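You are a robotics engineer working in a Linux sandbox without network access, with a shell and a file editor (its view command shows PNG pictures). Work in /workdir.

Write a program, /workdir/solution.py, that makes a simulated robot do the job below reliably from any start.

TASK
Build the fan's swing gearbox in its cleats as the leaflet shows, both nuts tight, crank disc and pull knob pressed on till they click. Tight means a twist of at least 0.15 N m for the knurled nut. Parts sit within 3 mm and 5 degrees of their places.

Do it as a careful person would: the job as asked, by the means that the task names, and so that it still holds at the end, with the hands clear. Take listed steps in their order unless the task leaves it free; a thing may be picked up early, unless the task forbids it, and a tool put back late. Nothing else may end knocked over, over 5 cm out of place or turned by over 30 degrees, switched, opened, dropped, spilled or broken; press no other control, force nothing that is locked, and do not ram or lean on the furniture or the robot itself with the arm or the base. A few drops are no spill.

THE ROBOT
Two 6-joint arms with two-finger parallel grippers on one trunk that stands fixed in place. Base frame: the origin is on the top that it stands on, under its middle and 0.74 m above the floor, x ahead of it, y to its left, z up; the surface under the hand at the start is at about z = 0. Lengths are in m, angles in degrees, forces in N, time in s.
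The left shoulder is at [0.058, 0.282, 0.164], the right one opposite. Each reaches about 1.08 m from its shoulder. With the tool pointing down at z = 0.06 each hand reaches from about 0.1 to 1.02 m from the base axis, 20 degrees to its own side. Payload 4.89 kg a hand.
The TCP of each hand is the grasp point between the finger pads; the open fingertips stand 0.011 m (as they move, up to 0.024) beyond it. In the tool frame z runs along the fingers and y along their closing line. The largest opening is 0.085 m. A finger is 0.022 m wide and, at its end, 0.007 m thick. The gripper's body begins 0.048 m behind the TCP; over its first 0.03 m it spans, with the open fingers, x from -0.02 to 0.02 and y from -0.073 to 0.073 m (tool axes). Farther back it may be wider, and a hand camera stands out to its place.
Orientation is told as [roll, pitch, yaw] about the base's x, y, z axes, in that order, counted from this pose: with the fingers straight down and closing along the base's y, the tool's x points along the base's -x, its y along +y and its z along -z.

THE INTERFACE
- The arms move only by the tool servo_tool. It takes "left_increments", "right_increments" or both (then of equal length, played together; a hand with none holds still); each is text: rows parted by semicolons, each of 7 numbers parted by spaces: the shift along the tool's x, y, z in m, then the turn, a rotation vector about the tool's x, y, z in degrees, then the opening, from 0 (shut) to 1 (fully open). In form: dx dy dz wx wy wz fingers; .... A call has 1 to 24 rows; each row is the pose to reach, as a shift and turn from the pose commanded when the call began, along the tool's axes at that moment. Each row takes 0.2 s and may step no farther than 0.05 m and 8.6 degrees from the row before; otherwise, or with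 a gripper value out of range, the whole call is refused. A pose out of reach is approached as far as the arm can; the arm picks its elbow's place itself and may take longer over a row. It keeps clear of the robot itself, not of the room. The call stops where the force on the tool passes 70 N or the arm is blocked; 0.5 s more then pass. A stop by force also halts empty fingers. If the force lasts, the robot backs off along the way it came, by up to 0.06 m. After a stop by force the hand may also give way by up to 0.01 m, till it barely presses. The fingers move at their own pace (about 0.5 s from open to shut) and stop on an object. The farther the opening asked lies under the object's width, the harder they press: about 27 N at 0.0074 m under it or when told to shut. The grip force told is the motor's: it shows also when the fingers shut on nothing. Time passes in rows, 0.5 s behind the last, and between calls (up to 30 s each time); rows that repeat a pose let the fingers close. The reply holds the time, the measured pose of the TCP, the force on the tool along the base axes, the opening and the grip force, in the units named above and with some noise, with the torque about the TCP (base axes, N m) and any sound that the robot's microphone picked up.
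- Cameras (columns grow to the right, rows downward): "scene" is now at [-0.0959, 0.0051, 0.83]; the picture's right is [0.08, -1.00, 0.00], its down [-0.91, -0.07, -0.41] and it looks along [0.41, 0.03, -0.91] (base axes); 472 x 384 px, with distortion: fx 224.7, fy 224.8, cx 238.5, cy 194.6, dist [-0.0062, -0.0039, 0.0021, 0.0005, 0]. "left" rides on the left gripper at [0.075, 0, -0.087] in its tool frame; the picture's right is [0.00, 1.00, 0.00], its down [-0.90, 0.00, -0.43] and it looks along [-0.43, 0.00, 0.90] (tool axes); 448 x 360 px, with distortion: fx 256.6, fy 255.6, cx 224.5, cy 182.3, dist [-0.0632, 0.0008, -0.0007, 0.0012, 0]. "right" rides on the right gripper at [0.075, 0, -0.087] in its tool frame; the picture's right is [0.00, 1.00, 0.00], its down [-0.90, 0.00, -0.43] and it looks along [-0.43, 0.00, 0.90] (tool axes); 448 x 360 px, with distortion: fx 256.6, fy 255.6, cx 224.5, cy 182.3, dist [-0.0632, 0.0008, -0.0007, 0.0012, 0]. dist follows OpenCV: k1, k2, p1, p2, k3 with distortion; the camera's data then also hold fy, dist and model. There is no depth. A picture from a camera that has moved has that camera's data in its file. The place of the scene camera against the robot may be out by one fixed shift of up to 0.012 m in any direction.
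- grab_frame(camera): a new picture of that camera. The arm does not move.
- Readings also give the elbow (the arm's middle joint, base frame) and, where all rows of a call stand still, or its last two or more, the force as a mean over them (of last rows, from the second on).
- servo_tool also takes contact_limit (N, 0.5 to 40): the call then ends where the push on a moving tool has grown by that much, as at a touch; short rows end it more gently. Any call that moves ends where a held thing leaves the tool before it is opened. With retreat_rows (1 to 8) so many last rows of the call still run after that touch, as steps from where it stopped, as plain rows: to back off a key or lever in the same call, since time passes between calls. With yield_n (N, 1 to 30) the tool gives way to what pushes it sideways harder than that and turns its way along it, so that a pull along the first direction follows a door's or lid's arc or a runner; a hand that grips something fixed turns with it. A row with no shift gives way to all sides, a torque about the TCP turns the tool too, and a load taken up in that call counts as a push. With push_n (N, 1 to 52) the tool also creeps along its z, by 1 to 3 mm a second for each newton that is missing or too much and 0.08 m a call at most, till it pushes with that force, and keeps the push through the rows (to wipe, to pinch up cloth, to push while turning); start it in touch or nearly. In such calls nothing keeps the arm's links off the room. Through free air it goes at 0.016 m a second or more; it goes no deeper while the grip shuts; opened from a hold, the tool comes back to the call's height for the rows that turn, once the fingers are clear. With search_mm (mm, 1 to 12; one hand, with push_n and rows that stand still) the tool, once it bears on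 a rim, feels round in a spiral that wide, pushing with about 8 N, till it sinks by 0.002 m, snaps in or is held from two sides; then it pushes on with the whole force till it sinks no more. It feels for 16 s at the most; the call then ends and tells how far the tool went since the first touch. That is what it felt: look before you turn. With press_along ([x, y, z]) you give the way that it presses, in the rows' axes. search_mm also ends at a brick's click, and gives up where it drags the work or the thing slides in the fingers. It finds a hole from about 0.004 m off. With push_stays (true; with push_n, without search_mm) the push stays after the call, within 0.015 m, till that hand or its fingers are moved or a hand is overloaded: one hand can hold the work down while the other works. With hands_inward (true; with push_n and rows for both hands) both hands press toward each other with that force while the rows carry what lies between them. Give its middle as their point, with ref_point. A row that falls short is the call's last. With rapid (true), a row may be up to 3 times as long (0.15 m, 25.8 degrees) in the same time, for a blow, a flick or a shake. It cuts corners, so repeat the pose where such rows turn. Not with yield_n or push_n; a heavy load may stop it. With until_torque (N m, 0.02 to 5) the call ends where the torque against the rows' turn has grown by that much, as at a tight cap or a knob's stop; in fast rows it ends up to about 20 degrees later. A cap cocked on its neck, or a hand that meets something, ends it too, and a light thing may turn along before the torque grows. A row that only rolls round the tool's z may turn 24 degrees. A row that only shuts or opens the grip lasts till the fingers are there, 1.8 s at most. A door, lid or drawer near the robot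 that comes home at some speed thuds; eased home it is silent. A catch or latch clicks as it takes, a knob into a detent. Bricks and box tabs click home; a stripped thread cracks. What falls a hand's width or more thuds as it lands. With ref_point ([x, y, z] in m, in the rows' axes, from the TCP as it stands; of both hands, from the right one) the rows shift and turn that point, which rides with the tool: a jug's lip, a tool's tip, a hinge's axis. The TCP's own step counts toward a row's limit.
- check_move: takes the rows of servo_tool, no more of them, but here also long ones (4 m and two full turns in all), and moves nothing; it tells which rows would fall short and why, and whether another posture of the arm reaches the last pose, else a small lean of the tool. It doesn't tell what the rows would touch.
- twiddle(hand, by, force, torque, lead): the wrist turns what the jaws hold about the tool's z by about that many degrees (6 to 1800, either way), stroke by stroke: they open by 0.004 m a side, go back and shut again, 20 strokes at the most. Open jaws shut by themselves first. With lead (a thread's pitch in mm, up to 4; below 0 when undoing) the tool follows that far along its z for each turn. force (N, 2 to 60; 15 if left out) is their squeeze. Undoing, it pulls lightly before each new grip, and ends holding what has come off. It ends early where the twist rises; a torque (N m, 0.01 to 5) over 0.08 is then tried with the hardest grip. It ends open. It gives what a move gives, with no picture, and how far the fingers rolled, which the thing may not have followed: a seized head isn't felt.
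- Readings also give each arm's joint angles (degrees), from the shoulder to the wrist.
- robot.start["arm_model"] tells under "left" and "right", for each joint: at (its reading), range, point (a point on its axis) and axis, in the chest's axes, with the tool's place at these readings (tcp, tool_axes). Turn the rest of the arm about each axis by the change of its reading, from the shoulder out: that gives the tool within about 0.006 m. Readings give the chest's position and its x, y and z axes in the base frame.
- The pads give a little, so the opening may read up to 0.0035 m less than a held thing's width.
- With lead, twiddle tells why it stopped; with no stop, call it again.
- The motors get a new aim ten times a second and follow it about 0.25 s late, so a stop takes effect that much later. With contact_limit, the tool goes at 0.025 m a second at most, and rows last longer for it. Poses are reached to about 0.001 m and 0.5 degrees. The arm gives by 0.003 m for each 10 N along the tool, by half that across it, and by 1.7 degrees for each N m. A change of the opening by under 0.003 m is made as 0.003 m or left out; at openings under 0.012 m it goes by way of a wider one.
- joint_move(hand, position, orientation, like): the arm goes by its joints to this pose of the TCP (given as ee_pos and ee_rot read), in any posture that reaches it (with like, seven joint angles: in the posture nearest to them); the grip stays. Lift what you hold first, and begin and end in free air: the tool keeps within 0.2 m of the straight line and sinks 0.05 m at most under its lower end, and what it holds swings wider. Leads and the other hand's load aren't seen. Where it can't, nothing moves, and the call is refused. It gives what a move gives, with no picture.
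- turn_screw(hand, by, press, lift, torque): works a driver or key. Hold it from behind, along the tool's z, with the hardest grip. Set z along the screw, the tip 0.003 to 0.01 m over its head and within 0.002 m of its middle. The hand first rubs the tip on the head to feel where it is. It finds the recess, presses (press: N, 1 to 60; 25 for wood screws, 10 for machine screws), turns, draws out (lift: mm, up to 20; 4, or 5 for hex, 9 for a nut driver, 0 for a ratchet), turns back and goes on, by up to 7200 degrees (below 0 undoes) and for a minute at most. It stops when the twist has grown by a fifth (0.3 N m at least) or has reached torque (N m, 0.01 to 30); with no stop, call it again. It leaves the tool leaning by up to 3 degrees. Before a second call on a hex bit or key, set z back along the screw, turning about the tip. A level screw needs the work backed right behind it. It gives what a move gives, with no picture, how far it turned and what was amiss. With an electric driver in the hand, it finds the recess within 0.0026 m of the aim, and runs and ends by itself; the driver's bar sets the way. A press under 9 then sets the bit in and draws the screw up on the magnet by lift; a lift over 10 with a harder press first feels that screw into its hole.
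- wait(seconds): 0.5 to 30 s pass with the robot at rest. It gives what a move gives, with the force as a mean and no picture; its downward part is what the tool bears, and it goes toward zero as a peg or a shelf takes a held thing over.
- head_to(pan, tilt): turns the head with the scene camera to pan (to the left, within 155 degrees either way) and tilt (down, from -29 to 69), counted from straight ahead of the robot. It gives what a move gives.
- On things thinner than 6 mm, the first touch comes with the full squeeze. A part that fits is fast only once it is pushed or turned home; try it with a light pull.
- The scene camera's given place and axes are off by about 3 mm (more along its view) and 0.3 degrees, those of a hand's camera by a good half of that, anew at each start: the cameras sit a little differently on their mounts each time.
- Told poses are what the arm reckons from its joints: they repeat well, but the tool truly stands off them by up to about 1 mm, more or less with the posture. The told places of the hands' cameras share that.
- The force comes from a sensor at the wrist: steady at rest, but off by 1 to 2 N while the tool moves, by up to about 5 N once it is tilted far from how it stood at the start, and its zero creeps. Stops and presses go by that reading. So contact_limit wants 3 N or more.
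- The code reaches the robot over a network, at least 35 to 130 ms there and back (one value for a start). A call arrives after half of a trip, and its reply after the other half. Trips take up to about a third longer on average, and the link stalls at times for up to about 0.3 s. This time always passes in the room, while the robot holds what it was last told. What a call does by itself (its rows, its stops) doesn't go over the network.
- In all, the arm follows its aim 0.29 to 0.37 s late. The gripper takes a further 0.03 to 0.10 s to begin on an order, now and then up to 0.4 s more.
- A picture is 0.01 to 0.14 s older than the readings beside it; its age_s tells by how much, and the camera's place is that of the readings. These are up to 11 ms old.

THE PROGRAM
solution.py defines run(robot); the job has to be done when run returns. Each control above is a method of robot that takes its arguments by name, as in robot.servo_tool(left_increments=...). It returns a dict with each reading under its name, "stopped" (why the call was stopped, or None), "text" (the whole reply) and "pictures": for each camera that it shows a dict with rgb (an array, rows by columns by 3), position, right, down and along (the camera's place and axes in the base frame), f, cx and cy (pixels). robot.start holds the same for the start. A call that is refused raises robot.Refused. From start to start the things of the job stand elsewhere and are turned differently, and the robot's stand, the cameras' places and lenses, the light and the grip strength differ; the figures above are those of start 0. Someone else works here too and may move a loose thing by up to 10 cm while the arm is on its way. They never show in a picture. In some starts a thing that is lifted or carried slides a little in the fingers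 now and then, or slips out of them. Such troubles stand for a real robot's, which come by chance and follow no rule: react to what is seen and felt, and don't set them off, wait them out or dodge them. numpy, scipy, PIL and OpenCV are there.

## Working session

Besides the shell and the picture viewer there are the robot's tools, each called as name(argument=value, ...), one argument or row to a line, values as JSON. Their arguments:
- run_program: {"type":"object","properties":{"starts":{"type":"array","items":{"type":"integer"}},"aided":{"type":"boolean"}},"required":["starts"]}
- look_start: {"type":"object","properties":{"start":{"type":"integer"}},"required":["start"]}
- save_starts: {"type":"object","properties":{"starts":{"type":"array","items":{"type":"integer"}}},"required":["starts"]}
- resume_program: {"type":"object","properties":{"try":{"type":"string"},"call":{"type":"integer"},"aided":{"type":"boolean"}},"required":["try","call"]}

Start 0 reads:
t: 0.0
left_ee_pos: [0.6311, 0.2779, 0.2804]
left_ee_rot: [0.0, 0.0, 0.1]
left_force: [0.0, 0.0, 0.0]
left_ft_torque: [0.0, 0.0, 0.0]
left_gripper_width: 0.0851
left_grip_force: 0.0
left_joint angles: [0.8, 11.6, 0.0, 86.9, 98.5, 90.0, 0.9]
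left_elbow: [0.145, 0.4119, 0.5801]
right_ee_pos: [0.5187, -0.2133, 0.2996]
right_ee_rot: [0.0, 0.0, 0.0]
right_force: [0.0, 0.0, 0.0]
right_ft_torque: [0.0, 0.0, 0.0]
right_gripper_width: 0.0851
right_grip_force: 0.1
right_joint angles: [8.8, -0.6, 0.0, 97.5, 96.9, 90.0, 8.8]
right_elbow: [0.055, -0.4141, 0.5889]
chest position: [-0.0, -0.0002, 0.1638]
chest axes: [[1.0, 0.0, 0.0], [0.0, 1.0, 0.0], [0.0, 0.0, 1.0]]
head pan, tilt: [4.5, 66.0]
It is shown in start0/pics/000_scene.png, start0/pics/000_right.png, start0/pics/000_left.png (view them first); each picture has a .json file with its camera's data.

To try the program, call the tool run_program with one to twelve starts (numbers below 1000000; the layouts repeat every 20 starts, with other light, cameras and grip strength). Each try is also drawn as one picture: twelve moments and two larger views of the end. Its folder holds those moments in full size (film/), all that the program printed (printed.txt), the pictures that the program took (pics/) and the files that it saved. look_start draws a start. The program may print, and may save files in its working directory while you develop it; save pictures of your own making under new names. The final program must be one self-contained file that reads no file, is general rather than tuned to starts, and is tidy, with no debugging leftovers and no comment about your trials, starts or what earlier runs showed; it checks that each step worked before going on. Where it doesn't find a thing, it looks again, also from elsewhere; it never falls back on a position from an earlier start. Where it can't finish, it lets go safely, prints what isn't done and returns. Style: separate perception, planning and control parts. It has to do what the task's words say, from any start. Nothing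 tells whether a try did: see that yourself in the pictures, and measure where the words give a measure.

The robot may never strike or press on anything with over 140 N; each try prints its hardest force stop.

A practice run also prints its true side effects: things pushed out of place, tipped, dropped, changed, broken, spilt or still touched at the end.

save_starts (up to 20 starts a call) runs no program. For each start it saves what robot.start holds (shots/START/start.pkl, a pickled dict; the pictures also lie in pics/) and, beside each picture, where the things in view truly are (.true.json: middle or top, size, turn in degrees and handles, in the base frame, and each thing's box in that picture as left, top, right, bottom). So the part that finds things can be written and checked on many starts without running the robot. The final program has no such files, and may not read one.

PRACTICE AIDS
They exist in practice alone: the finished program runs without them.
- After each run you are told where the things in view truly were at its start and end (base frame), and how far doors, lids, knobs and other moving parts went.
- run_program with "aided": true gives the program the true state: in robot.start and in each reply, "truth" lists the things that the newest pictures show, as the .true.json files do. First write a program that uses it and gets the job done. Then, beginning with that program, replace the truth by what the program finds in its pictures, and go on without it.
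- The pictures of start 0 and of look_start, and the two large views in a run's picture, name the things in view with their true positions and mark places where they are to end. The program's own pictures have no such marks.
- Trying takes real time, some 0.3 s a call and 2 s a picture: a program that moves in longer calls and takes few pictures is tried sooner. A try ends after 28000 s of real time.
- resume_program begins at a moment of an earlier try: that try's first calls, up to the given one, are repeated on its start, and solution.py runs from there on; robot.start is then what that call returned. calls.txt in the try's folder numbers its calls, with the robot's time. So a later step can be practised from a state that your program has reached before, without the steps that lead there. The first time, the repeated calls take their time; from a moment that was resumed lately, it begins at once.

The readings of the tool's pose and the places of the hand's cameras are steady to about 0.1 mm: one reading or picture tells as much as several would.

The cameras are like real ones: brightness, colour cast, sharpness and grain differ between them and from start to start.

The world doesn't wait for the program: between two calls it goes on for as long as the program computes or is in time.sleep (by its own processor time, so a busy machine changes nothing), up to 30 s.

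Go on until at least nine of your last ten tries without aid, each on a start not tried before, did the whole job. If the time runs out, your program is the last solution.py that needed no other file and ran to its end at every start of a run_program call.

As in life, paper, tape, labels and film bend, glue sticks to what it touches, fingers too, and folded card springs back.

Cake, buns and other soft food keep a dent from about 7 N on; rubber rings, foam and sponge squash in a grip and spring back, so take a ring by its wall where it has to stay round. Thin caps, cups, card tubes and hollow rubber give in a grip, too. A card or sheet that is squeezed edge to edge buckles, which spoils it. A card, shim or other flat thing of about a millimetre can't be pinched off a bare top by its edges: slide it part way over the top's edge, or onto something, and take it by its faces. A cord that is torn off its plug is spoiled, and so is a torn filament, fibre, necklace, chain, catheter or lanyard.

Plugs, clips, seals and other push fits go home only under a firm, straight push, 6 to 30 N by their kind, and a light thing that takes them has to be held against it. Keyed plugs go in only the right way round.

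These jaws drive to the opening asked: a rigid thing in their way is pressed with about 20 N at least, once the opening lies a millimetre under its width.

```bash
cd /workdir; ls -laR . | head -50; cat start0/pics/*.json; nproc; free -g; python3 -c "import cv2, scipy, numpy; print(cv2.__version__, scipy.__version__, numpy.__version__)"
```

```text
.:
total 16
drwxr-xr-x  4 agent agent 4096 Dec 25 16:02 .
drwxr-xr-x 22 root  root  4096 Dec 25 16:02 ..
drwxr-xr-x  2 agent agent 4096 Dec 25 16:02 pics
drwxr-xr-x  3 agent agent 4096 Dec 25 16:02 start0

./pics:
total 8
drwxr-xr-x 2 agent agent 4096 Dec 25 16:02 .
drwxr-xr-x 4 agent agent 4096 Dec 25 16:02 ..

./start0:
total 12
drwxr-xr-x 3 agent agent 4096 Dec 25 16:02 .
drwxr-xr-x 4 agent agent 4096 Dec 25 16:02 ..
drwxr-xr-x 2 agent agent 4096 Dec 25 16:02 pics

./start0/pics:
total 720
drwxr-xr-x 2 agent agent   4096 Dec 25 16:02 .
drwxr-xr-x 3 agent agent   4096 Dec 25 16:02 ..
-rw-r--r-- 1 agent agent    270 Jan  1  1970 000_left.json
-rw-r--r-- 1 agent agent 173044 Jan  1  1970 000_left.png
-rw-r--r-- 1 agent agent    273 Jan  1  1970 000_right.json
-rw-r--r-- 1 agent agent 246592 Jan  1  1970 000_right.png
-rw-r--r-- 1 agent agent    275 Jan  1  1970 000_scene.json
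-rw-r--r-- 1 agent agent 289158 Jan  1  1970 000_scene.png
{"position": [0.5556, 0.2788, 0.3675], "right": [-0.0025, 1.0, 0.0003], "down": [0.9029, 0.0021, 0.43], "along": [0.43, 0.0014, -0.9029], "f": 256.6, "cx": 224.5, "cy": 182.3, "fy": 255.6, "dist": [-0.0632, 0.0008, -0.0007, 0.0012, 0], "model": "radial", "age_s": 0.034}{"position": [0.4438, -0.2135, 0.3868], "right": [-0.001, 1.0, 0.0006], "down": [0.9029, 0.0007, 0.4299], "along": [0.4299, 0.001, -0.9029], "f": 256.6, "cx": 224.5, "cy": 182.3, "fy": 255.6, "dist": [-0.0632, 0.0008, -0.0007, 0.0012, 0], "model": "radial", "age_s": 0.026}{"position": [-0.0959, 0.0051, 0.83], "right": [0.0793, -0.9969, 0.0], "down": [-0.9106, -0.0724, -0.407], "along": [0.4057, 0.0323, -0.9134], "f": 224.7, "cx": 238.5, "cy": 194.6, "fy": 224.8, "dist": [-0.0062, -0.0039, 0.0021, 0.0005, 0], "model": "radial", "age_s": 0.046}2
               total        used        free      shared  buff/cache   available
Mem:               3           0           3           0           0           3
Swap:              0           0           0
4.12.0 1.16.1 2.3.5
```

View /workdir/start0/pics/000_scene.png

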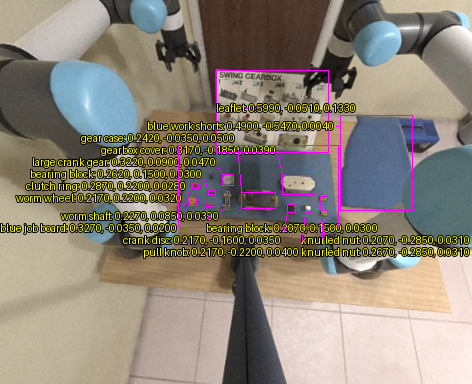

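View /workdir/start0/pics/000_right.png

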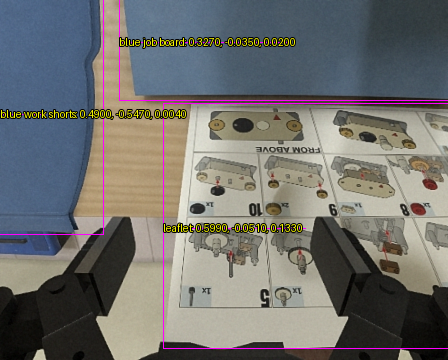

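View /workdir/start0/pics/000_left.png

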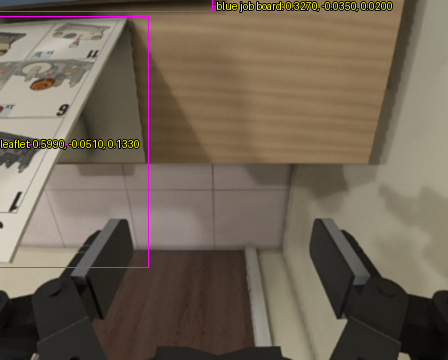

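save_starts(
  starts=[0,1,2,3,4,5,6,7,8,9,10,11,12,13,14,15,16,17,18,19],
)

```text
shots/0: start.pkl, pics/000_scene.true.json, pics/000_right.true.json, pics/000_left.true.json
shots/1: start.pkl, pics/000_scene.true.json, pics/000_right.true.json, pics/000_left.true.json
shots/2: start.pkl, pics/000_scene.true.json, pics/000_right.true.json, pics/000_left.true.json
shots/3: start.pkl, pics/000_scene.true.json, pics/000_right.true.json, pics/000_left.true.json
shots/4: start.pkl, pics/000_scene.true.json, pics/000_right.true.json, pics/000_left.true.json
shots/5: start.pkl, pics/000_scene.true.json, pics/000_right.true.json, pics/000_left.true.json
shots/6: start.pkl, pics/000_scene.true.json, pics/000_right.true.json, pics/000_left.true.json
shots/7: start.pkl, pics/000_scene.true.json, pics/000_right.true.json, pics/000_left.true.json
shots/8: start.pkl, pics/000_scene.true.json, pics/000_right.true.json, pics/000_left.true.json
shots/9: start.pkl, pics/000_scene.true.json, pics/000_right.true.json, pics/000_left.true.json
shots/10: start.pkl, pics/000_scene.true.json, pics/000_right.true.json, pics/000_left.true.json
shots/11: start.pkl, pics/000_scene.true.json, pics/000_right.true.json, pics/000_left.true.json
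shots/12: start.pkl, pics/000_scene.true.json, pics/000_right.true.json, pics/000_left.true.json
shots/13: start.pkl, pics/000_scene.true.json, pics/000_right.true.json, pics/000_left.true.json
shots/14: start.pkl, pics/000_scene.true.json, pics/000_right.true.json, pics/000_left.true.json
shots/15: start.pkl, pics/000_scene.true.json, pics/000_right.true.json, pics/000_left.true.json
shots/16: start.pkl, pics/000_scene.true.json, pics/000_right.true.json, pics/000_left.true.json
shots/17: start.pkl, pics/000_scene.true.json, pics/000_right.true.json, pics/000_left.true.json
shots/18: start.pkl, pics/000_scene.true.json, pics/000_right.true.json, pics/000_left.true.json
shots/19: start.pkl, pics/000_scene.true.json, pics/000_right.true.json, pics/000_left.true.json
```

look_start(
  start=1,
)

```text
t: 0.0
left_ee_pos: [0.4111, 0.522, 0.3644]
left_ee_rot: [0.1, 0.0, -0.2]
left_force: [0.0, 0.0, 0.0]
left_ft_torque: [0.0, 0.0, 0.0]
left_gripper_width: 0.0852
left_grip_force: 0.0
left_joint angles: [-37.6, -20.6, 0.0, 104.0, 83.5, 90.0, -37.8]
left_elbow: [-0.0541, 0.323, 0.562]
right_ee_pos: [0.4746, -0.0044, 0.275]
right_ee_rot: [0.0, 0.0, 0.0]
right_force: [0.0, 0.0, 0.0]
right_ft_torque: [0.0, 0.0, 0.0]
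right_gripper_width: 0.0852
right_grip_force: 0.1
right_joint angles: [31.9, 11.5, 0.0, 87.8, 99.4, 90.0, 31.9]
right_elbow: [0.1279, -0.3691, 0.58]
chest position: [-0.0, 0.0001, 0.1641]
chest axes: [[1.0, 0.0, 0.0], [0.0, 1.0, 0.0], [0.0, 0.0, 1.0]]
pictures: runs/002_start1/pics/000_scene.png, runs/002_start1/pics/000_right.png, runs/002_start1/pics/000_left.png
```

```bash
cd /workdir; cat shots/0/pics/000_scene.true.json; echo; python3 -c "
import pickle
s=pickle.load(open('shots/0/start.pkl','rb'))
for k,v in s.items():
    if k=='pictures':
        for c,p in v.items(): print(c,{a:(b if a!='rgb' else b.shape) for a,b in p.items()})
    else: print(k,repr(v))
"; ls -R shots/0 runs
```

```text
{"time_s": 0.0, "things": [{"name": "worm shaft", "centre": [0.227, 0.085, 0.039], "size": [0.013, 0.072, 0.013], "yaw": -90.0, "tilt": 0, "foot_top_z": [0.033, 0.045], "box": [225, 191, 229, 209]}, {"name": "bearing block", "centre": [0.207, 0.15, 0.03], "size": [0.023, 0.01, 0.011], "yaw": -90.0, "tilt": 0, "foot_top_z": [0.024, 0.035], "box": [206, 203, 213, 206]}, {"name": "bearing block", "centre": [0.262, 0.15, 0.03], "size": [0.023, 0.01, 0.011], "yaw": -90.0, "tilt": 0, "foot_top_z": [0.024, 0.035], "box": [208, 190, 215, 194]}, {"name": "large crank gear", "centre": [0.322, 0.09, 0.047], "size": [0.043, 0.043, 0.045], "yaw": -90.0, "tilt": 0, "foot_top_z": [0.024, 0.069], "box": [222, 174, 233, 185]}, {"name": "worm wheel", "centre": [0.217, 0.22, 0.032], "size": [0.029, 0.029, 0.015], "yaw": -90.0, "tilt": 0, "foot_top_z": [0.024, 0.039], "box": [188, 197, 196, 205]}, {"name": "clutch ring", "centre": [0.287, 0.22, 0.028], "size": [0.02, 0.02, 0.008], "yaw": -90.0, "tilt": 0, "foot_top_z": [0.024, 0.032], "box": [192, 183, 198, 188]}, {"name": "gearbox cover", "centre":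 [0.317, -0.185, 0.039], "size": [0.128, 0.058, 0.03], "yaw": -90.0, "tilt": 0, "foot_top_z": [0.024, 0.054], "box": [282, 175, 315, 194]}, {"name": "knurled nut", "centre": [0.207, -0.285, 0.031], "size": [0.023, 0.023, 0.013], "yaw": -90.0, "tilt": 0, "foot_top_z": [0.024, 0.037], "box": [321, 210, 327, 217]}, {"name": "knurled nut", "centre": [0.267, -0.285, 0.031], "size": [0.023, 0.023, 0.013], "yaw": -90.0, "tilt": 0, "foot_top_z": [0.024, 0.037], "box": [320, 196, 327, 201]}, {"name": "crank disc", "centre": [0.217, -0.16, 0.035], "size": [0.03, 0.03, 0.022], "yaw": -90.0, "tilt": 0, "foot_top_z": [0.024, 0.046], "box": [287, 204, 295, 212]}, {"name": "pull knob", "centre": [0.217, -0.22, 0.04], "size": [0.019, 0.019, 0.031], "yaw": -90.0, "tilt": 0, "foot_top_z": [0.024, 0.055], "box": [305, 205, 311, 212]}, {"name": "leaflet", "centre": [0.599, -0.051, 0.133], "size": [0.42, 0.193, 0.265], "yaw": -91.0, "tilt": 0, "foot_top_z": [0.0, 0.265], "box": [216, 70, 328, 152]}, {"name": "blue job board", "centre": [0.327, -0.035, 0.02], "size": [0.6, 0.32, 0.04], "yaw": -90.0, "tilt": 0, "foot_top_z": [0.0, 0.04], "box": [178, 145, 338, 227]}, {"name": "gear case", "centre": [0.242, -0.035, 0.05], "size": [0.128, 0.058, 0.051], "yaw": -90.0, "tilt": 0, "foot_top_z": [0.024, 0.075], "box": [241, 192, 275, 208]}, {"name": "blue work shorts", "centre": [0.49, -0.547, 0.004], "corners": [[0.254, -0.655, 0.002], [0.73, -0.687, 0.0], [0.731, -0.488, -0.002], [0.254, -0.363, 0.002]], "top_z": 0.013, "own_corners": [[0.254, -0.363, 0.002], [0.253, -0.374, 0.008], [0.731, -0.492, 0.007], [0.731, -0.488, -0.002]], "lies_open": 0.53, "neck": [0.73, -0.687, 0.0], "box": [340, 115, 412, 210]}]}
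stopped None
text 't: 0.0\nleft_ee_pos: [0.6311, 0.2779, 0.2804]\nleft_ee_rot: [0.0, 0.0, 0.1]\nleft_force: [0.0, 0.0, 0.0]\nleft_ft_torque: [0.0, 0.0, 0.0]\nleft_gripper_width: 0.0851\nleft_grip_force: 0.0\nleft_joint angles: [0.8, 11.6, 0.0, 86.9, 98.5, 90.0, 0.9]\nleft_elbow: [0.145, 0.4119, 0.5801]\nright_ee_pos: [0.5187, -0.2133, 0.2996]\nright_ee_rot: [0.0, 0.0, 0.0]\nright_force: [0.0, 0.0, 0.0]\nright_ft_torque: [0.0, 0.0, 0.0]\nright_gripper_width: 0.0851\nright_grip_force: 0.1\nright_joint angles: [8.8, -0.6, 0.0, 97.5, 96.9, 90.0, 8.8]\nright_elbow: [0.055, -0.4141, 0.5889]\nchest position: [-0.0, -0.0002, 0.1638]\nchest axes: [[1.0, 0.0, 0.0], [0.0, 1.0, 0.0], [0.0, 0.0, 1.0]]\nhead pan, tilt: [4.5, 66.0]'
t 0.0
left_ee_pos [0.6311, 0.2779, 0.2804]
left_ee_rot [0.0, 0.0, 0.1]
left_force [0.0, 0.0, 0.0]
left_ft_torque [0.0, 0.0, 0.0]
left_gripper_width 0.0851
left_grip_force 0.0
left_joint angles [0.8, 11.6, 0.0, 86.9, 98.5, 90.0, 0.9]
left_elbow [0.145, 0.4119, 0.5801]
right_ee_pos [0.5187, -0.2133, 0.2996]
right_ee_rot [0.0, 0.0, 0.0]
right_force [0.0, 0.0, 0.0]
right_ft_torque [0.0, 0.0, 0.0]
right_gripper_width 0.0851
right_grip_force 0.1
right_joint angles [8.8, -0.6, 0.0, 97.5, 96.9, 90.0, 8.8]
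right_elbow [0.055, -0.4141, 0.5889]
chest position [-0.0, -0.0002, 0.1638]
chest axes [[1.0, 0.0, 0.0], [0.0, 1.0, 0.0], [0.0, 0.0, 1.0]]
head pan, tilt [4.5, 66.0]
scene {'position': array([-0.0959,  0.0051,  0.83  ]), 'right': array([ 0.0793, -0.9969,  0.    ]), 'down': array([-0.9106, -0.0724, -0.407 ]), 'along': array([ 0.4057,  0.0323, -0.9134]), 'f': 224.7, 'cx': 238.5, 'cy': 194.6, 'fy': 224.8, 'dist': array([-0.0062, -0.0039,  0.0021,  0.0005,  0.    ]), 'model': 'radial', 'age_s': 0.046, 'rgb': (384, 472, 3)}
right {'position': array([ 0.4438, -0.2135,  0.3868]), 'right': array([-1.e-03,  1.e+00,  6.e-04]), 'down': array([9.029e-01, 7.000e-04, 4.299e-01]), 'along': array([ 0.4299,  0.001 , -0.9029]), 'f': 256.6, 'cx': 224.5, 'cy': 182.3, 'fy': 255.6, 'dist': array([-0.0632,  0.0008, -0.0007,  0.0012,  0.    ]), 'model': 'radial', 'age_s': 0.026, 'rgb': (360, 448, 3)}
left {'position': array([0.5556, 0.2788, 0.3675]), 'right': array([-2.5e-03,  1.0e+00,  3.0e-04]), 'down': array([0.9029, 0.0021, 0.43  ]), 'along': array([ 0.43  ,  0.0014, -0.9029]), 'f': 256.6, 'cx': 224.5, 'cy': 182.3, 'fy': 255.6, 'dist': array([-0.0632,  0.0008, -0.0007,  0.0012,  0.    ]), 'model': 'radial', 'age_s': 0.034, 'rgb': (360, 448, 3)}
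arm_model {'left': {'at': [0.8, 11.57, 0.0, 86.93, 98.5, 90.0, 0.91], 'range': [[-170.0, 170.0], [-95.0, 112.0], [0.0, 0.0], [2.0, 164.0], [-66.0, 273.0], [-170.0, 170.0], [-175.0, 175.0]], 'point': [[0.06, 0.42, 0.0], [0.0581, 0.282, 0.0], [0.0581, 0.282, 0.0], [0.1451, 0.4118, 0.4164], [0.5328, 0.4064, 0.3585], [0.531, 0.2794, 0.3585], [0.631, 0.278, 0.2585]], 'axis': [[0.0, 0.0, -1.0], [0.014, 0.9999, 0.0], [0.0, 0.0, 0.0], [0.014, 0.9999, 0.0], [-0.014, -0.9999, 0.0], [0.9999, -0.014, 0.0001], [-0.0001, 0.0, 1.0]], 'slides': [False, False, False, False, False, False, False], 'tcp': [0.631, 0.278, 0.1164], 'tool_axes': [[-1.0, -0.0018, -0.0001], [-0.0018, 1.0, 0.0], [0.0001, 0.0, -1.0]]}, 'right': {'at': [8.81, -0.56, 0.0, 97.48, 96.91, 89.97, 8.78], 'range': [[-170.0, 170.0], [-95.0, 112.0], [0.0, 0.0], [2.0, 164.0], [-66.0, 273.0], [-170.0, 170.0], [-175.0, 175.0]], 'point': [[0.06, -0.42, 0.0], [0.0389, -0.2836, 0.0], [0.0389, -0.2836, 0.0], [0.0548, -0.4137, 0.425], [0.4394, -0.3541, 0.3778], [0.4199, -0.2286, 0.3778], [0.5187, -0.2133, 0.2778]], 'axis': [[0.0, 0.0, 1.0], [-0.1531, 0.9882, 0.0], [0.0, 0.0, 0.0], [-0.1531, 0.9882, 0.0], [0.1531, -0.9882, 0.0], [-0.9882, -0.1531, 0.0], [-0.0001, 0.0006, -1.0]], 'slides': [False, False, False, False, False, False, False], 'tcp': [0.5187, -0.2132, 0.1358], 'tool_axes': [[-1.0, -0.0004, 0.0001], [-0.0004, 1.0, 0.0006], [-0.0001, 0.0006, -1.0]]}}
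runs:
002_start1

runs/002_start1:
pics

runs/002_start1/pics:
000_left.json
000_left.png
000_right.json
000_right.png
000_scene.json
000_scene.png

shots/0:
pics
start.pkl

shots/0/pics:
000_left.json
000_left.png
000_left.true.json
000_right.json
000_right.png
000_right.true.json
000_scene.json
000_scene.png
000_scene.true.json
```

View /workdir/runs/002_start1/pics/000_scene.png

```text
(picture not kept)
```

View /workdir/runs/002_start1/pics/000_right.png

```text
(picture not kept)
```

```bash
cd /workdir; cat > /tmp/ov.py <<'E'
import pickle, json, numpy as np, cv2
ims=[]
for i in range(20):
    s=pickle.load(open(f'shots/{i}/start.pkl','rb'))
    th={}
    for c in ['scene','left','right']:
        for t in json.load(open(f'shots/{i}/pics/000_{c}.true.json'))['things']:
            if 'centre' in t: th[(t['name'],tuple(t['centre']))]=t
    p=s['pictures']['scene']
    print('==',i,p['position'],p['along'],p['f'],p['rgb'].shape,s.get('head pan, tilt'),s['pictures']['left']['f'],s['pictures']['left']['rgb'].shape,s['left_ee_pos'],s['right_ee_pos'],s['chest position'])
    b=[t for t in th.values() if t['name'].endswith('board')][0]
    print('  board',b['name'],b['centre'],b['yaw'],b['size'])
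    print('  ',[(t['name'],np.round((np.array(t['centre'])-[*b['centre'][:2],0])*1000).astype(int).tolist(),t.get('yaw')) for t in sorted(th.values(),key=lambda t:t['name']) if t is not b])
    im=cv2.resize(p['rgb'],(472,384)); cv2.putText(im,str(i),(5,25),0,0.9,(255,0,0),2); ims.append(im)
for k in range(2):
    sub=ims[k*10:k*10+10]+[ims[0]*0]*2
    cv2.imwrite(f'/tmp/ov{k}.png',np.vstack([np.hstack(sub[r*4:r*4+4]) for r in range(3)])[...,::-1])
E
python3 /tmp/ov.py
```

```text
== 0 [-0.0959  0.0051  0.83  ] [ 0.4057  0.0323 -0.9134] 224.7 (384, 472, 3) [4.5, 66.0] 256.6 (360, 448, 3) [0.6311, 0.2779, 0.2804] [0.5187, -0.2133, 0.2996] [-0.0, -0.0002, 0.1638]
  board blue job board [0.327, -0.035, 0.02] -90.0 [0.6, 0.32, 0.04]
   [('bearing block', [-120, 185, 30], -90.0), ('bearing block', [-65, 185, 30], -90.0), ('blue work shorts', [163, -512, 4], None), ('clutch ring', [-40, 255, 28], -90.0), ('crank disc', [-110, -125, 35], -90.0), ('gear case', [-85, 0, 50], -90.0), ('gearbox cover', [-10, -150, 39], -90.0), ('knurled nut', [-120, -250, 31], -90.0), ('knurled nut', [-60, -250, 31], -90.0), ('large crank gear', [-5, 125, 47], -90.0), ('leaflet', [272, -16, 133], -91.0), ('pull knob', [-110, -185, 40], -90.0), ('worm shaft', [-100, 120, 39], -90.0), ('worm wheel', [-110, 255, 32], -90.0)]
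== 1 [0.0715 0.2334 1.0526] [ 0.1856 -0.2371 -0.9536] 511.6 (384, 472, 3) None 256.6 (360, 448, 3) [0.4111, 0.522, 0.3644] [0.4746, -0.0044, 0.275] [-0.0, 0.0001, 0.1641]
  board blue job board [0.327, 0.065, 0.02] -90.0 [0.6, 0.32, 0.04]
   [('bearing block', [-120, 185, 30], -90.0), ('bearing block', [-65, 185, 30], -90.0), ('clutch ring', [-40, 255, 28], -90.0), ('crank disc', [-110, -125, 35], -90.0), ('gear case', [-85, 0, 50], -90.0), ('gearbox cover', [-10, -150, 39], -90.0), ('knurled nut', [-120, -250, 31], -90.0), ('knurled nut', [-60, -250, 31], -90.0), ('large crank gear', [-5, 125, 47], -90.0), ('leaflet', [274, -17, 133], -91.0), ('pinion spindle', [0, 195, 50], -90.0), ('pull knob', [-110, -185, 40], -90.0), ('worm shaft', [-100, 120, 39], -90.0)]
== 2 [0.0195 0.0941 1.0718] [ 0.282  -0.0261 -0.9591] 425.6 (384, 472, 3) None 256.6 (360, 448, 3) [0.576, 0.4037, 0.3529] [0.4732, -0.0371, 0.2941] [-0.0, 0.0, 0.164]
  board blue job board [0.327, 0.015, 0.02] -90.0 [0.6, 0.32, 0.04]
   [('bearing block', [-120, 185, 30], -90.0), ('bearing block', [-65, 185, 30], -90.0), ('clutch ring', [-40, 255, 28], -90.0), ('crank disc', [-110, -125, 35], -90.0), ('gear case', [-85, 0, 50], -90.0), ('gearbox cover', [-10, -150, 39], -90.0), ('knurled nut', [-120, -250, 31], -90.0), ('knurled nut', [-60, -250, 31], -90.0), ('large crank gear', [-5, 125, 47], -90.0), ('leaflet', [275, 1, 133], -90.0), ('pinion spindle', [0, 195, 50], -90.0), ('pull knob', [-110, -185, 40], -90.0), ('worm shaft', [-100, 120, 39], -90.0), ('worm wheel', [-110, 255, 32], -90.0)]
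== 3 [-0.03    0.0469  1.0627] [ 0.312   0.0261 -0.9497] 401.8 (384, 472, 3) None 256.6 (360, 448, 3) [0.5067, 0.4578, 0.3492] [0.5579, -0.0586, 0.3443] [0.0, 0.0001, 0.1642]
  board blue job board [0.277, 0.015, 0.02] -90.0 [0.6, 0.32, 0.04]
   [('bearing block', [-120, 185, 30], -90.0), ('bearing block', [-65, 185, 30], -90.0), ('clutch ring', [-40, 255, 28], -90.0), ('crank disc', [-110, -125, 35], -90.0), ('gearbox cover', [-10, -150, 39], -90.0), ('knurled nut', [-120, -250, 31], -90.0), ('knurled nut', [-60, -250, 31], -90.0), ('large crank gear', [-5, 125, 47], -90.0), ('leaflet', [270, 0, 133], -90.0), ('pinion spindle', [0, 195, 50], -90.0), ('pull knob', [-110, -185, 40], -90.0), ('worm shaft', [-100, 120, 39], -90.0), ('worm wheel', [-110, 255, 32], -90.0)]
== 4 [ 0.0382 -0.777   0.5152] [ 0.2908  0.8482 -0.4427] 457.3 (384, 472, 3) None 256.6 (360, 448, 3) [0.591, 0.2771, 0.286] [0.5964, -0.1578, 0.2723] [0.0001, -0.0, 0.1639]
  board blue job board [0.327, -0.035, 0.02] -90.0 [0.6, 0.32, 0.04]
   [('bearing block', [-120, 185, 30], -90.0), ('bearing block', [-65, 185, 30], -90.0), ('clutch ring', [-40, 255, 28], -90.0), ('crank disc', [-110, -125, 35], -90.0), ('gear case', [-85, 0, 50], -90.0), ('gearbox cover', [-10, -150, 39], -90.0), ('knurled nut', [-120, -250, 31], -90.0), ('knurled nut', [-60, -250, 31], -90.0), ('large crank gear', [-5, 125, 47], -90.0), ('leaflet', [270, 0, 133], -90.0), ('pinion spindle', [0, 195, 50], -90.0), ('pull knob', [-110, -185, 40], -90.0), ('worm shaft', [-100, 120, 39], -90.0), ('worm wheel', [-110, 255, 32], -90.0)]
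== 5 [-0.03    0.0746  1.0684] [ 0.2922 -0.0204 -0.9561] 410.4 (384, 472, 3) None 256.6 (360, 448, 3) [0.5834, 0.404, 0.2966] [0.5509, -0.1061, 0.2919] [0.0, 0.0, 0.1639]
  board blue job board [0.277, 0.015, 0.02] -90.0 [0.6, 0.32, 0.04]
   [('bearing block', [-120, 185, 30], -90.0), ('bearing block', [-65, 185, 30], -90.0), ('clutch ring', [-40, 255, 28], -90.0), ('crank disc', [-110, -125, 35], -90.0), ('gearbox cover', [-10, -150, 39], -90.0), ('knurled nut', [-120, -250, 31], -90.0), ('knurled nut', [-60, -250, 31], -90.0), ('large crank gear', [-5, 125, 47], -90.0), ('leaflet', [270, 0, 133], -90.0), ('pinion spindle', [0, 195, 50], -90.0), ('pull knob', [-110, -185, 40], -90.0), ('worm shaft', [-100, 120, 39], -90.0)]
== 6 [ 0.0138 -0.7652  0.4795] [ 0.3025  0.8606 -0.4097] 478.5 (384, 472, 3) None 256.6 (360, 448, 3) [0.5074, 0.2395, 0.3245] [0.5386, -0.1576, 0.3236] [0.0001, -0.0, 0.164]
  board blue job board [0.327, -0.035, 0.02] -90.0 [0.6, 0.32, 0.04]
   [('bearing block', [-120, 185, 30], -90.0), ('bearing block', [-65, 185, 30], -90.0), ('clutch ring', [-40, 255, 28], -90.0), ('crank disc', [-110, -125, 35], -90.0), ('gear case', [-85, 0, 50], -90.0), ('gearbox cover', [-10, -150, 39], -90.0), ('knurled nut', [-120, -250, 31], -90.0), ('knurled nut', [-60, -250, 31], -90.0), ('large crank gear', [-5, 125, 47], -90.0), ('leaflet', [270, 0, 133], -90.0), ('pinion spindle', [0, 195, 50], -90.0), ('pull knob', [-110, -185, 40], -90.0), ('worm shaft', [-100, 120, 39], -90.0), ('worm wheel', [-110, 255, 32], -90.0)]
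== 7 [ 0.0205 -0.8012  0.4557] [ 0.2885  0.884  -0.368 ] 496.8 (384, 472, 3) None 256.6 (360, 448, 3) [0.6653, 0.3657, 0.2883] [0.5432, -0.142, 0.3578] [0.0002, -0.0, 0.1641]
  board blue job board [0.327, -0.035, 0.02] -90.0 [0.6, 0.32, 0.04]
   [('bearing block', [-120, 185, 30], -90.0), ('bearing block', [-65, 185, 30], -90.0), ('clutch ring', [-40, 255, 28], -90.0), ('crank disc', [-110, -125, 35], -90.0), ('gearbox cover', [-10, -150, 39], -90.0), ('knurled nut', [-120, -250, 31], -90.0), ('knurled nut', [-60, -250, 31], -90.0), ('large crank gear', [-5, 125, 47], -90.0), ('leaflet', [270, 0, 133], -90.0), ('pinion spindle', [0, 195, 50], -90.0), ('pull knob', [-110, -185, 40], -90.0), ('worm shaft', [-100, 120, 39], -90.0), ('worm wheel', [-110, 255, 32], -90.0)]
== 8 [0.0262 0.0294 1.0356] [ 0.2729 -0.0175 -0.9619] 424.0 (384, 472, 3) None 256.6 (360, 448, 3) [0.5334, 0.2914, 0.3426] [0.5417, -0.1469, 0.2962] [0.0001, -0.0003, 0.1642]
  board blue job board [0.327, -0.035, 0.02] -90.0 [0.6, 0.32, 0.04]
   [('bearing block', [-120, 185, 30], -90.0), ('bearing block', [-65, 185, 30], -90.0), ('clutch ring', [-40, 255, 28], -90.0), ('crank disc', [-110, -125, 35], -90.0), ('gear case', [-85, 0, 50], -90.0), ('gearbox cover', [-10, -150, 39], -90.0), ('knurled nut', [-120, -250, 31], -90.0), ('knurled nut', [-60, -250, 31], -90.0), ('large crank gear', [-5, 125, 47], -90.0), ('leaflet', [270, 0, 133], -90.0), ('pinion spindle', [0, 195, 50], -90.0), ('pull knob', [-110, -185, 40], -90.0), ('worm shaft', [-100, 120, 39], -90.0), ('worm wheel', [-110, 255, 32], -90.0)]
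== 9 [ 0.1196 -0.8292  0.4533] [ 0.2959  0.8817 -0.3676] 509.8 (384, 472, 3) None 256.6 (360, 448, 3) [0.659, 0.38, 0.2966] [0.5413, -0.1494, 0.3199] [-0.0, 0.0001, 0.164]
  board blue job board [0.327, -0.035, 0.02] -90.0 [0.6, 0.32, 0.04]
   [('bearing block', [-120, 185, 30], -90.0), ('bearing block', [-65, 185, 30], -90.0), ('clutch ring', [-40, 255, 28], -90.0), ('crank disc', [-110, -125, 35], -90.0), ('gear case', [-85, 0, 50], -90.0), ('gearbox cover', [-10, -150, 39], -90.0), ('knurled nut', [-120, -250, 31], -90.0), ('knurled nut', [-60, -250, 31], -90.0), ('large crank gear', [-5, 125, 47], -90.0), ('leaflet', [270, 0, 133], -90.0), ('pinion spindle', [0, 195, 50], -90.0), ('pull knob', [-110, -185, 40], -90.0), ('worm shaft', [-100, 120, 39], -90.0), ('worm wheel', [-110, 255, 32], -90.0)]
== 10 [-0.0104 -0.7634  0.5345] [ 0.3153  0.8322 -0.4561] 493.0 (384, 472, 3) None 256.6 (360, 448, 3) [0.6244, 0.2822, 0.2952] [0.5434, -0.1418, 0.3472] [-0.0001, -0.0001, 0.1639]
  board blue job board [0.327, -0.035, 0.02] -90.0 [0.6, 0.32, 0.04]
   [('bearing block', [-120, 185, 30], -90.0), ('bearing block', [-65, 185, 30], -90.0), ('clutch ring', [-40, 255, 28], -90.0), ('crank disc', [-110, -125, 35], -90.0), ('gear case', [-85, 0, 50], -90.0), ('gearbox cover', [-10, -150, 39], -90.0), ('knurled nut', [-120, -250, 31], -90.0), ('knurled nut', [-60, -250, 31], -90.0), ('large crank gear', [-5, 125, 47], -90.0), ('leaflet', [270, 0, 133], -90.0), ('pinion spindle', [0, 195, 50], -90.0), ('pull knob', [-110, -185, 40], -90.0), ('worm shaft', [-100, 120, 39], -90.0), ('worm wheel', [-110, 255, 32], -90.0)]
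== 11 [ 0.0283 -0.7025  0.6283] [ 0.3933  0.7157 -0.5772] 466.8 (384, 472, 3) None 256.6 (360, 448, 3) [0.5303, 0.3028, 0.2798] [0.509, -0.2372, 0.3042] [-0.0, -0.0, 0.164]
  board blue job board [0.327, -0.035, 0.02] -90.0 [0.6, 0.32, 0.04]
   [('bearing block', [-120, 185, 30], -90.0), ('bearing block', [-65, 185, 30], -90.0), ('blue work shorts', [163, -512, 4], None), ('clutch ring', [-40, 255, 28], -90.0), ('crank disc', [-110, -125, 35], -90.0), ('gear case', [-85, 0, 50], -90.0), ('gearbox cover', [-10, -150, 39], -90.0), ('knurled nut', [-120, -250, 31], -90.0), ('knurled nut', [-60, -250, 31], -90.0), ('large crank gear', [-5, 125, 47], -90.0), ('leaflet', [270, 0, 133], -90.0), ('pinion spindle', [0, 195, 50], -90.0), ('pull knob', [-110, -185, 40], -90.0), ('worm shaft', [-100, 120, 39], -90.0), ('worm wheel', [-110, 255, 32], -90.0)]
== 12 [ 0.0471 -0.1813  1.0093] [ 0.274   0.271  -0.9228] 397.9 (384, 472, 3) None 256.6 (360, 448, 3) [0.5025, 0.2501, 0.3508] [0.5076, -0.2384, 0.3304] [0.0001, -0.0, 0.1639]
  board blue job board [0.327, -0.035, 0.02] -90.0 [0.6, 0.32, 0.04]
   [('bearing block', [-120, 185, 30], -90.0), ('bearing block', [-65, 185, 30], -90.0), ('blue work shorts', [163, -512, 4], None), ('clutch ring', [-40, 255, 28], -90.0), ('crank disc', [-110, -125, 35], -90.0), ('gearbox cover', [-10, -150, 39], -90.0), ('knurled nut', [-120, -250, 31], -90.0), ('knurled nut', [-60, -250, 31], -90.0), ('large crank gear', [-5, 125, 47], -90.0), ('leaflet', [270, 0, 133], -90.0), ('pinion spindle', [0, 195, 50], -90.0), ('pull knob', [-110, -185, 40], -90.0), ('worm shaft', [-100, 120, 39], -90.0), ('worm wheel', [-110, 255, 32], -90.0)]
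== 13 [-0.0229 -0.777   0.5155] [ 0.3285  0.8485 -0.4149] 492.2 (384, 472, 3) None 256.6 (360, 448, 3) [0.5612, 0.2671, 0.3622] [0.5405, -0.1505, 0.3185] [0.0001, 0.0001, 0.1639]
  board blue job board [0.327, -0.035, 0.02] -90.0 [0.6, 0.32, 0.04]
   [('bearing block', [-120, 185, 30], -90.0), ('bearing block', [-65, 185, 30], -90.0), ('clutch ring', [-40, 255, 28], -90.0), ('crank disc', [-110, -125, 35], -90.0), ('gear case', [-85, 0, 50], -90.0), ('gearbox cover', [-10, -150, 39], -90.0), ('knurled nut', [-120, -250, 31], -90.0), ('knurled nut', [-60, -250, 31], -90.0), ('large crank gear', [-5, 125, 47], -90.0), ('leaflet', [270, 0, 133], -90.0), ('pinion spindle', [0, 195, 50], -90.0), ('pull knob', [-110, -185, 40], -90.0), ('worm shaft', [-100, 120, 39], -90.0), ('worm wheel', [-110, 255, 32], -90.0)]
== 14 [0.0175 0.0162 1.054 ] [ 0.2977 -0.0108 -0.9546] 404.9 (384, 472, 3) None 256.6 (360, 448, 3) [0.5652, 0.3287, 0.3321] [0.5579, -0.2452, 0.3505] [0.0001, -0.0001, 0.1639]Traceback (most recent call last):
  File "/tmp/ov.py", line 11, in <module>
    b=[t for t in th.values() if t['name'].endswith('board')][0]
      ~~~~~~~~~~~~~~~~~~~~~~~~~~~~~~~~~~~~~~~~~~~~~~~~~~~~~~~^^^
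IndexError: list index out of range
```

View /tmp/ov0.png

```text
The path /tmp/ov0.png does not exist. Please provide a valid path.
```

View /tmp/ov1.png

```text
The path /tmp/ov1.png does not exist. Please provide a valid path.
```

```bash
cd /workdir; cat > /tmp/ov.py <<'E'
import pickle, json, numpy as np, cv2
ims=[]
for i in range(20):
    s=pickle.load(open(f'shots/{i}/start.pkl','rb'))
    th={}
    for c in ['scene','left','right']:
        for t in json.load(open(f'shots/{i}/pics/000_{c}.true.json'))['things']:
            if 'centre' in t: th[(t['name'],tuple(t['centre']))]=t
    p=s['pictures']['scene']
    if i>=14: print('==',i,p['position'],p['along'],p['f'],s.get('head pan, tilt'),s['left_ee_pos'],s['right_ee_pos'])
    print(i,[(t['name'],t['centre'],t.get('yaw')) for t in sorted(th.values(),key=lambda t:t['name']) if t['name'] in('blue job board','worm shaft','gearbox cover') or t['name'].split()[-1] not in 'block ring disc case cover nut gear leaflet spindle knob shaft wheel'.split()])
    im=cv2.resize(p['rgb'],(472,384)); cv2.putText(im,str(i),(5,25),0,0.9,(255,0,0),2); ims.append(im)
for k in range(2):
    sub=ims[k*10:k*10+10]+[ims[0]*0]*2
    cv2.imwrite(f'/tmp/ov{k}.png',np.vstack([np.hstack(sub[r*4:r*4+4]) for r in range(3)])[...,::-1])
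E
python3 /tmp/ov.py
```

```text
0 [('blue job board', [0.327, -0.035, 0.02], -90.0), ('blue work shorts', [0.49, -0.547, 0.004], None), ('gearbox cover', [0.317, -0.185, 0.039], -90.0), ('worm shaft', [0.227, 0.085, 0.039], -90.0)]
1 [('blue job board', [0.327, 0.065, 0.02], -90.0), ('gearbox cover', [0.317, -0.085, 0.039], -90.0), ('worm shaft', [0.227, 0.185, 0.039], -90.0)]
2 [('blue job board', [0.327, 0.015, 0.02], -90.0), ('gearbox cover', [0.317, -0.135, 0.039], -90.0), ('worm shaft', [0.227, 0.135, 0.039], -90.0)]
3 [('blue job board', [0.277, 0.015, 0.02], -90.0), ('gearbox cover', [0.267, -0.135, 0.039], -90.0), ('worm shaft', [0.177, 0.135, 0.039], -90.0)]
4 [('blue job board', [0.327, -0.035, 0.02], -90.0), ('gearbox cover', [0.317, -0.185, 0.039], -90.0), ('worm shaft', [0.227, 0.085, 0.039], -90.0)]
5 [('blue job board', [0.277, 0.015, 0.02], -90.0), ('gearbox cover', [0.267, -0.135, 0.039], -90.0), ('worm shaft', [0.177, 0.135, 0.039], -90.0)]
6 [('blue job board', [0.327, -0.035, 0.02], -90.0), ('gearbox cover', [0.317, -0.185, 0.039], -90.0), ('worm shaft', [0.227, 0.085, 0.039], -90.0)]
7 [('blue job board', [0.327, -0.035, 0.02], -90.0), ('gearbox cover', [0.317, -0.185, 0.039], -90.0), ('worm shaft', [0.227, 0.085, 0.039], -90.0)]
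8 [('blue job board', [0.327, -0.035, 0.02], -90.0), ('gearbox cover', [0.317, -0.185, 0.039], -90.0), ('worm shaft', [0.227, 0.085, 0.039], -90.0)]
9 [('blue job board', [0.327, -0.035, 0.02], -90.0), ('gearbox cover', [0.317, -0.185, 0.039], -90.0), ('worm shaft', [0.227, 0.085, 0.039], -90.0)]
10 [('blue job board', [0.327, -0.035, 0.02], -90.0), ('gearbox cover', [0.317, -0.185, 0.039], -90.0), ('worm shaft', [0.227, 0.085, 0.039], -90.0)]
11 [('blue job board', [0.327, -0.035, 0.02], -90.0), ('blue work shorts', [0.49, -0.547, 0.004], None), ('gearbox cover', [0.317, -0.185, 0.039], -90.0), ('worm shaft', [0.227, 0.085, 0.039], -90.0)]
12 [('blue job board', [0.327, -0.035, 0.02], -90.0), ('blue work shorts', [0.49, -0.547, 0.004], None), ('gearbox cover', [0.317, -0.185, 0.039], -90.0), ('worm shaft', [0.227, 0.085, 0.039], -90.0)]
13 [('blue job board', [0.327, -0.035, 0.02], -90.0), ('gearbox cover', [0.317, -0.185, 0.039], -90.0), ('worm shaft', [0.227, 0.085, 0.039], -90.0)]
== 14 [0.0175 0.0162 1.054 ] [ 0.2977 -0.0108 -0.9546] 404.9 None [0.5652, 0.3287, 0.3321] [0.5579, -0.2452, 0.3505]
14 [('gearbox cover', [0.317, -0.185, 0.039], -90.0), ('worm shaft', [0.227, 0.085, 0.039], -90.0)]
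== 15 [-0.0041 -0.1192  1.0348] [ 0.3656  0.1621 -0.9166] 400.1 None [0.5279, 0.3254, 0.3512] [0.5109, -0.2319, 0.3321]
15 [('blue job board', [0.327, -0.035, 0.02], -90.0), ('gearbox cover', [0.317, -0.185, 0.039], -90.0), ('worm shaft', [0.227, 0.085, 0.039], -90.0)]
== 16 [ 0.0544 -0.8052  0.4423] [ 0.3744  0.8551 -0.3587] 503.7 None [0.5101, 0.2333, 0.3385] [0.5212, -0.2079, 0.3445]
16 [('blue job board', [0.327, -0.035, 0.02], -90.0), ('gearbox cover', [0.317, -0.185, 0.039], -90.0), ('worm shaft', [0.227, 0.085, 0.039], -90.0)]
== 17 [-0.1731  0.0663  1.3202] [ 0.3934 -0.0843 -0.9155] 511.6 None [0.4992, 0.2568, 0.3514] [0.5887, -0.2764, 0.3347]
17 [('blue work shorts', [0.49, -0.547, 0.004], None), ('gearbox cover', [0.317, -0.185, 0.039], -90.0), ('worm shaft', [0.227, 0.085, 0.039], -90.0)]
== 18 [ 0.1075 -0.8493  0.3505] [ 0.2591  0.9369 -0.2348] 511.6 None [0.6004, 0.2983, 0.3093] [0.5154, -0.2217, 0.3398]
18 [('blue job board', [0.327, -0.035, 0.02], -90.0), ('gearbox cover', [0.317, -0.185, 0.039], -90.0), ('worm shaft', [0.227, 0.085, 0.039], -90.0)]
== 19 [ 0.0193 -0.7593  0.461 ] [ 0.2975  0.87   -0.3932] 478.2 None [0.5123, 0.2292, 0.2763] [0.5404, -0.151, 0.289]
19 [('blue job board', [0.327, -0.035, 0.02], -90.0), ('gearbox cover', [0.317, -0.185, 0.039], -90.0), ('worm shaft', [0.227, 0.085, 0.039], -90.0)]
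```

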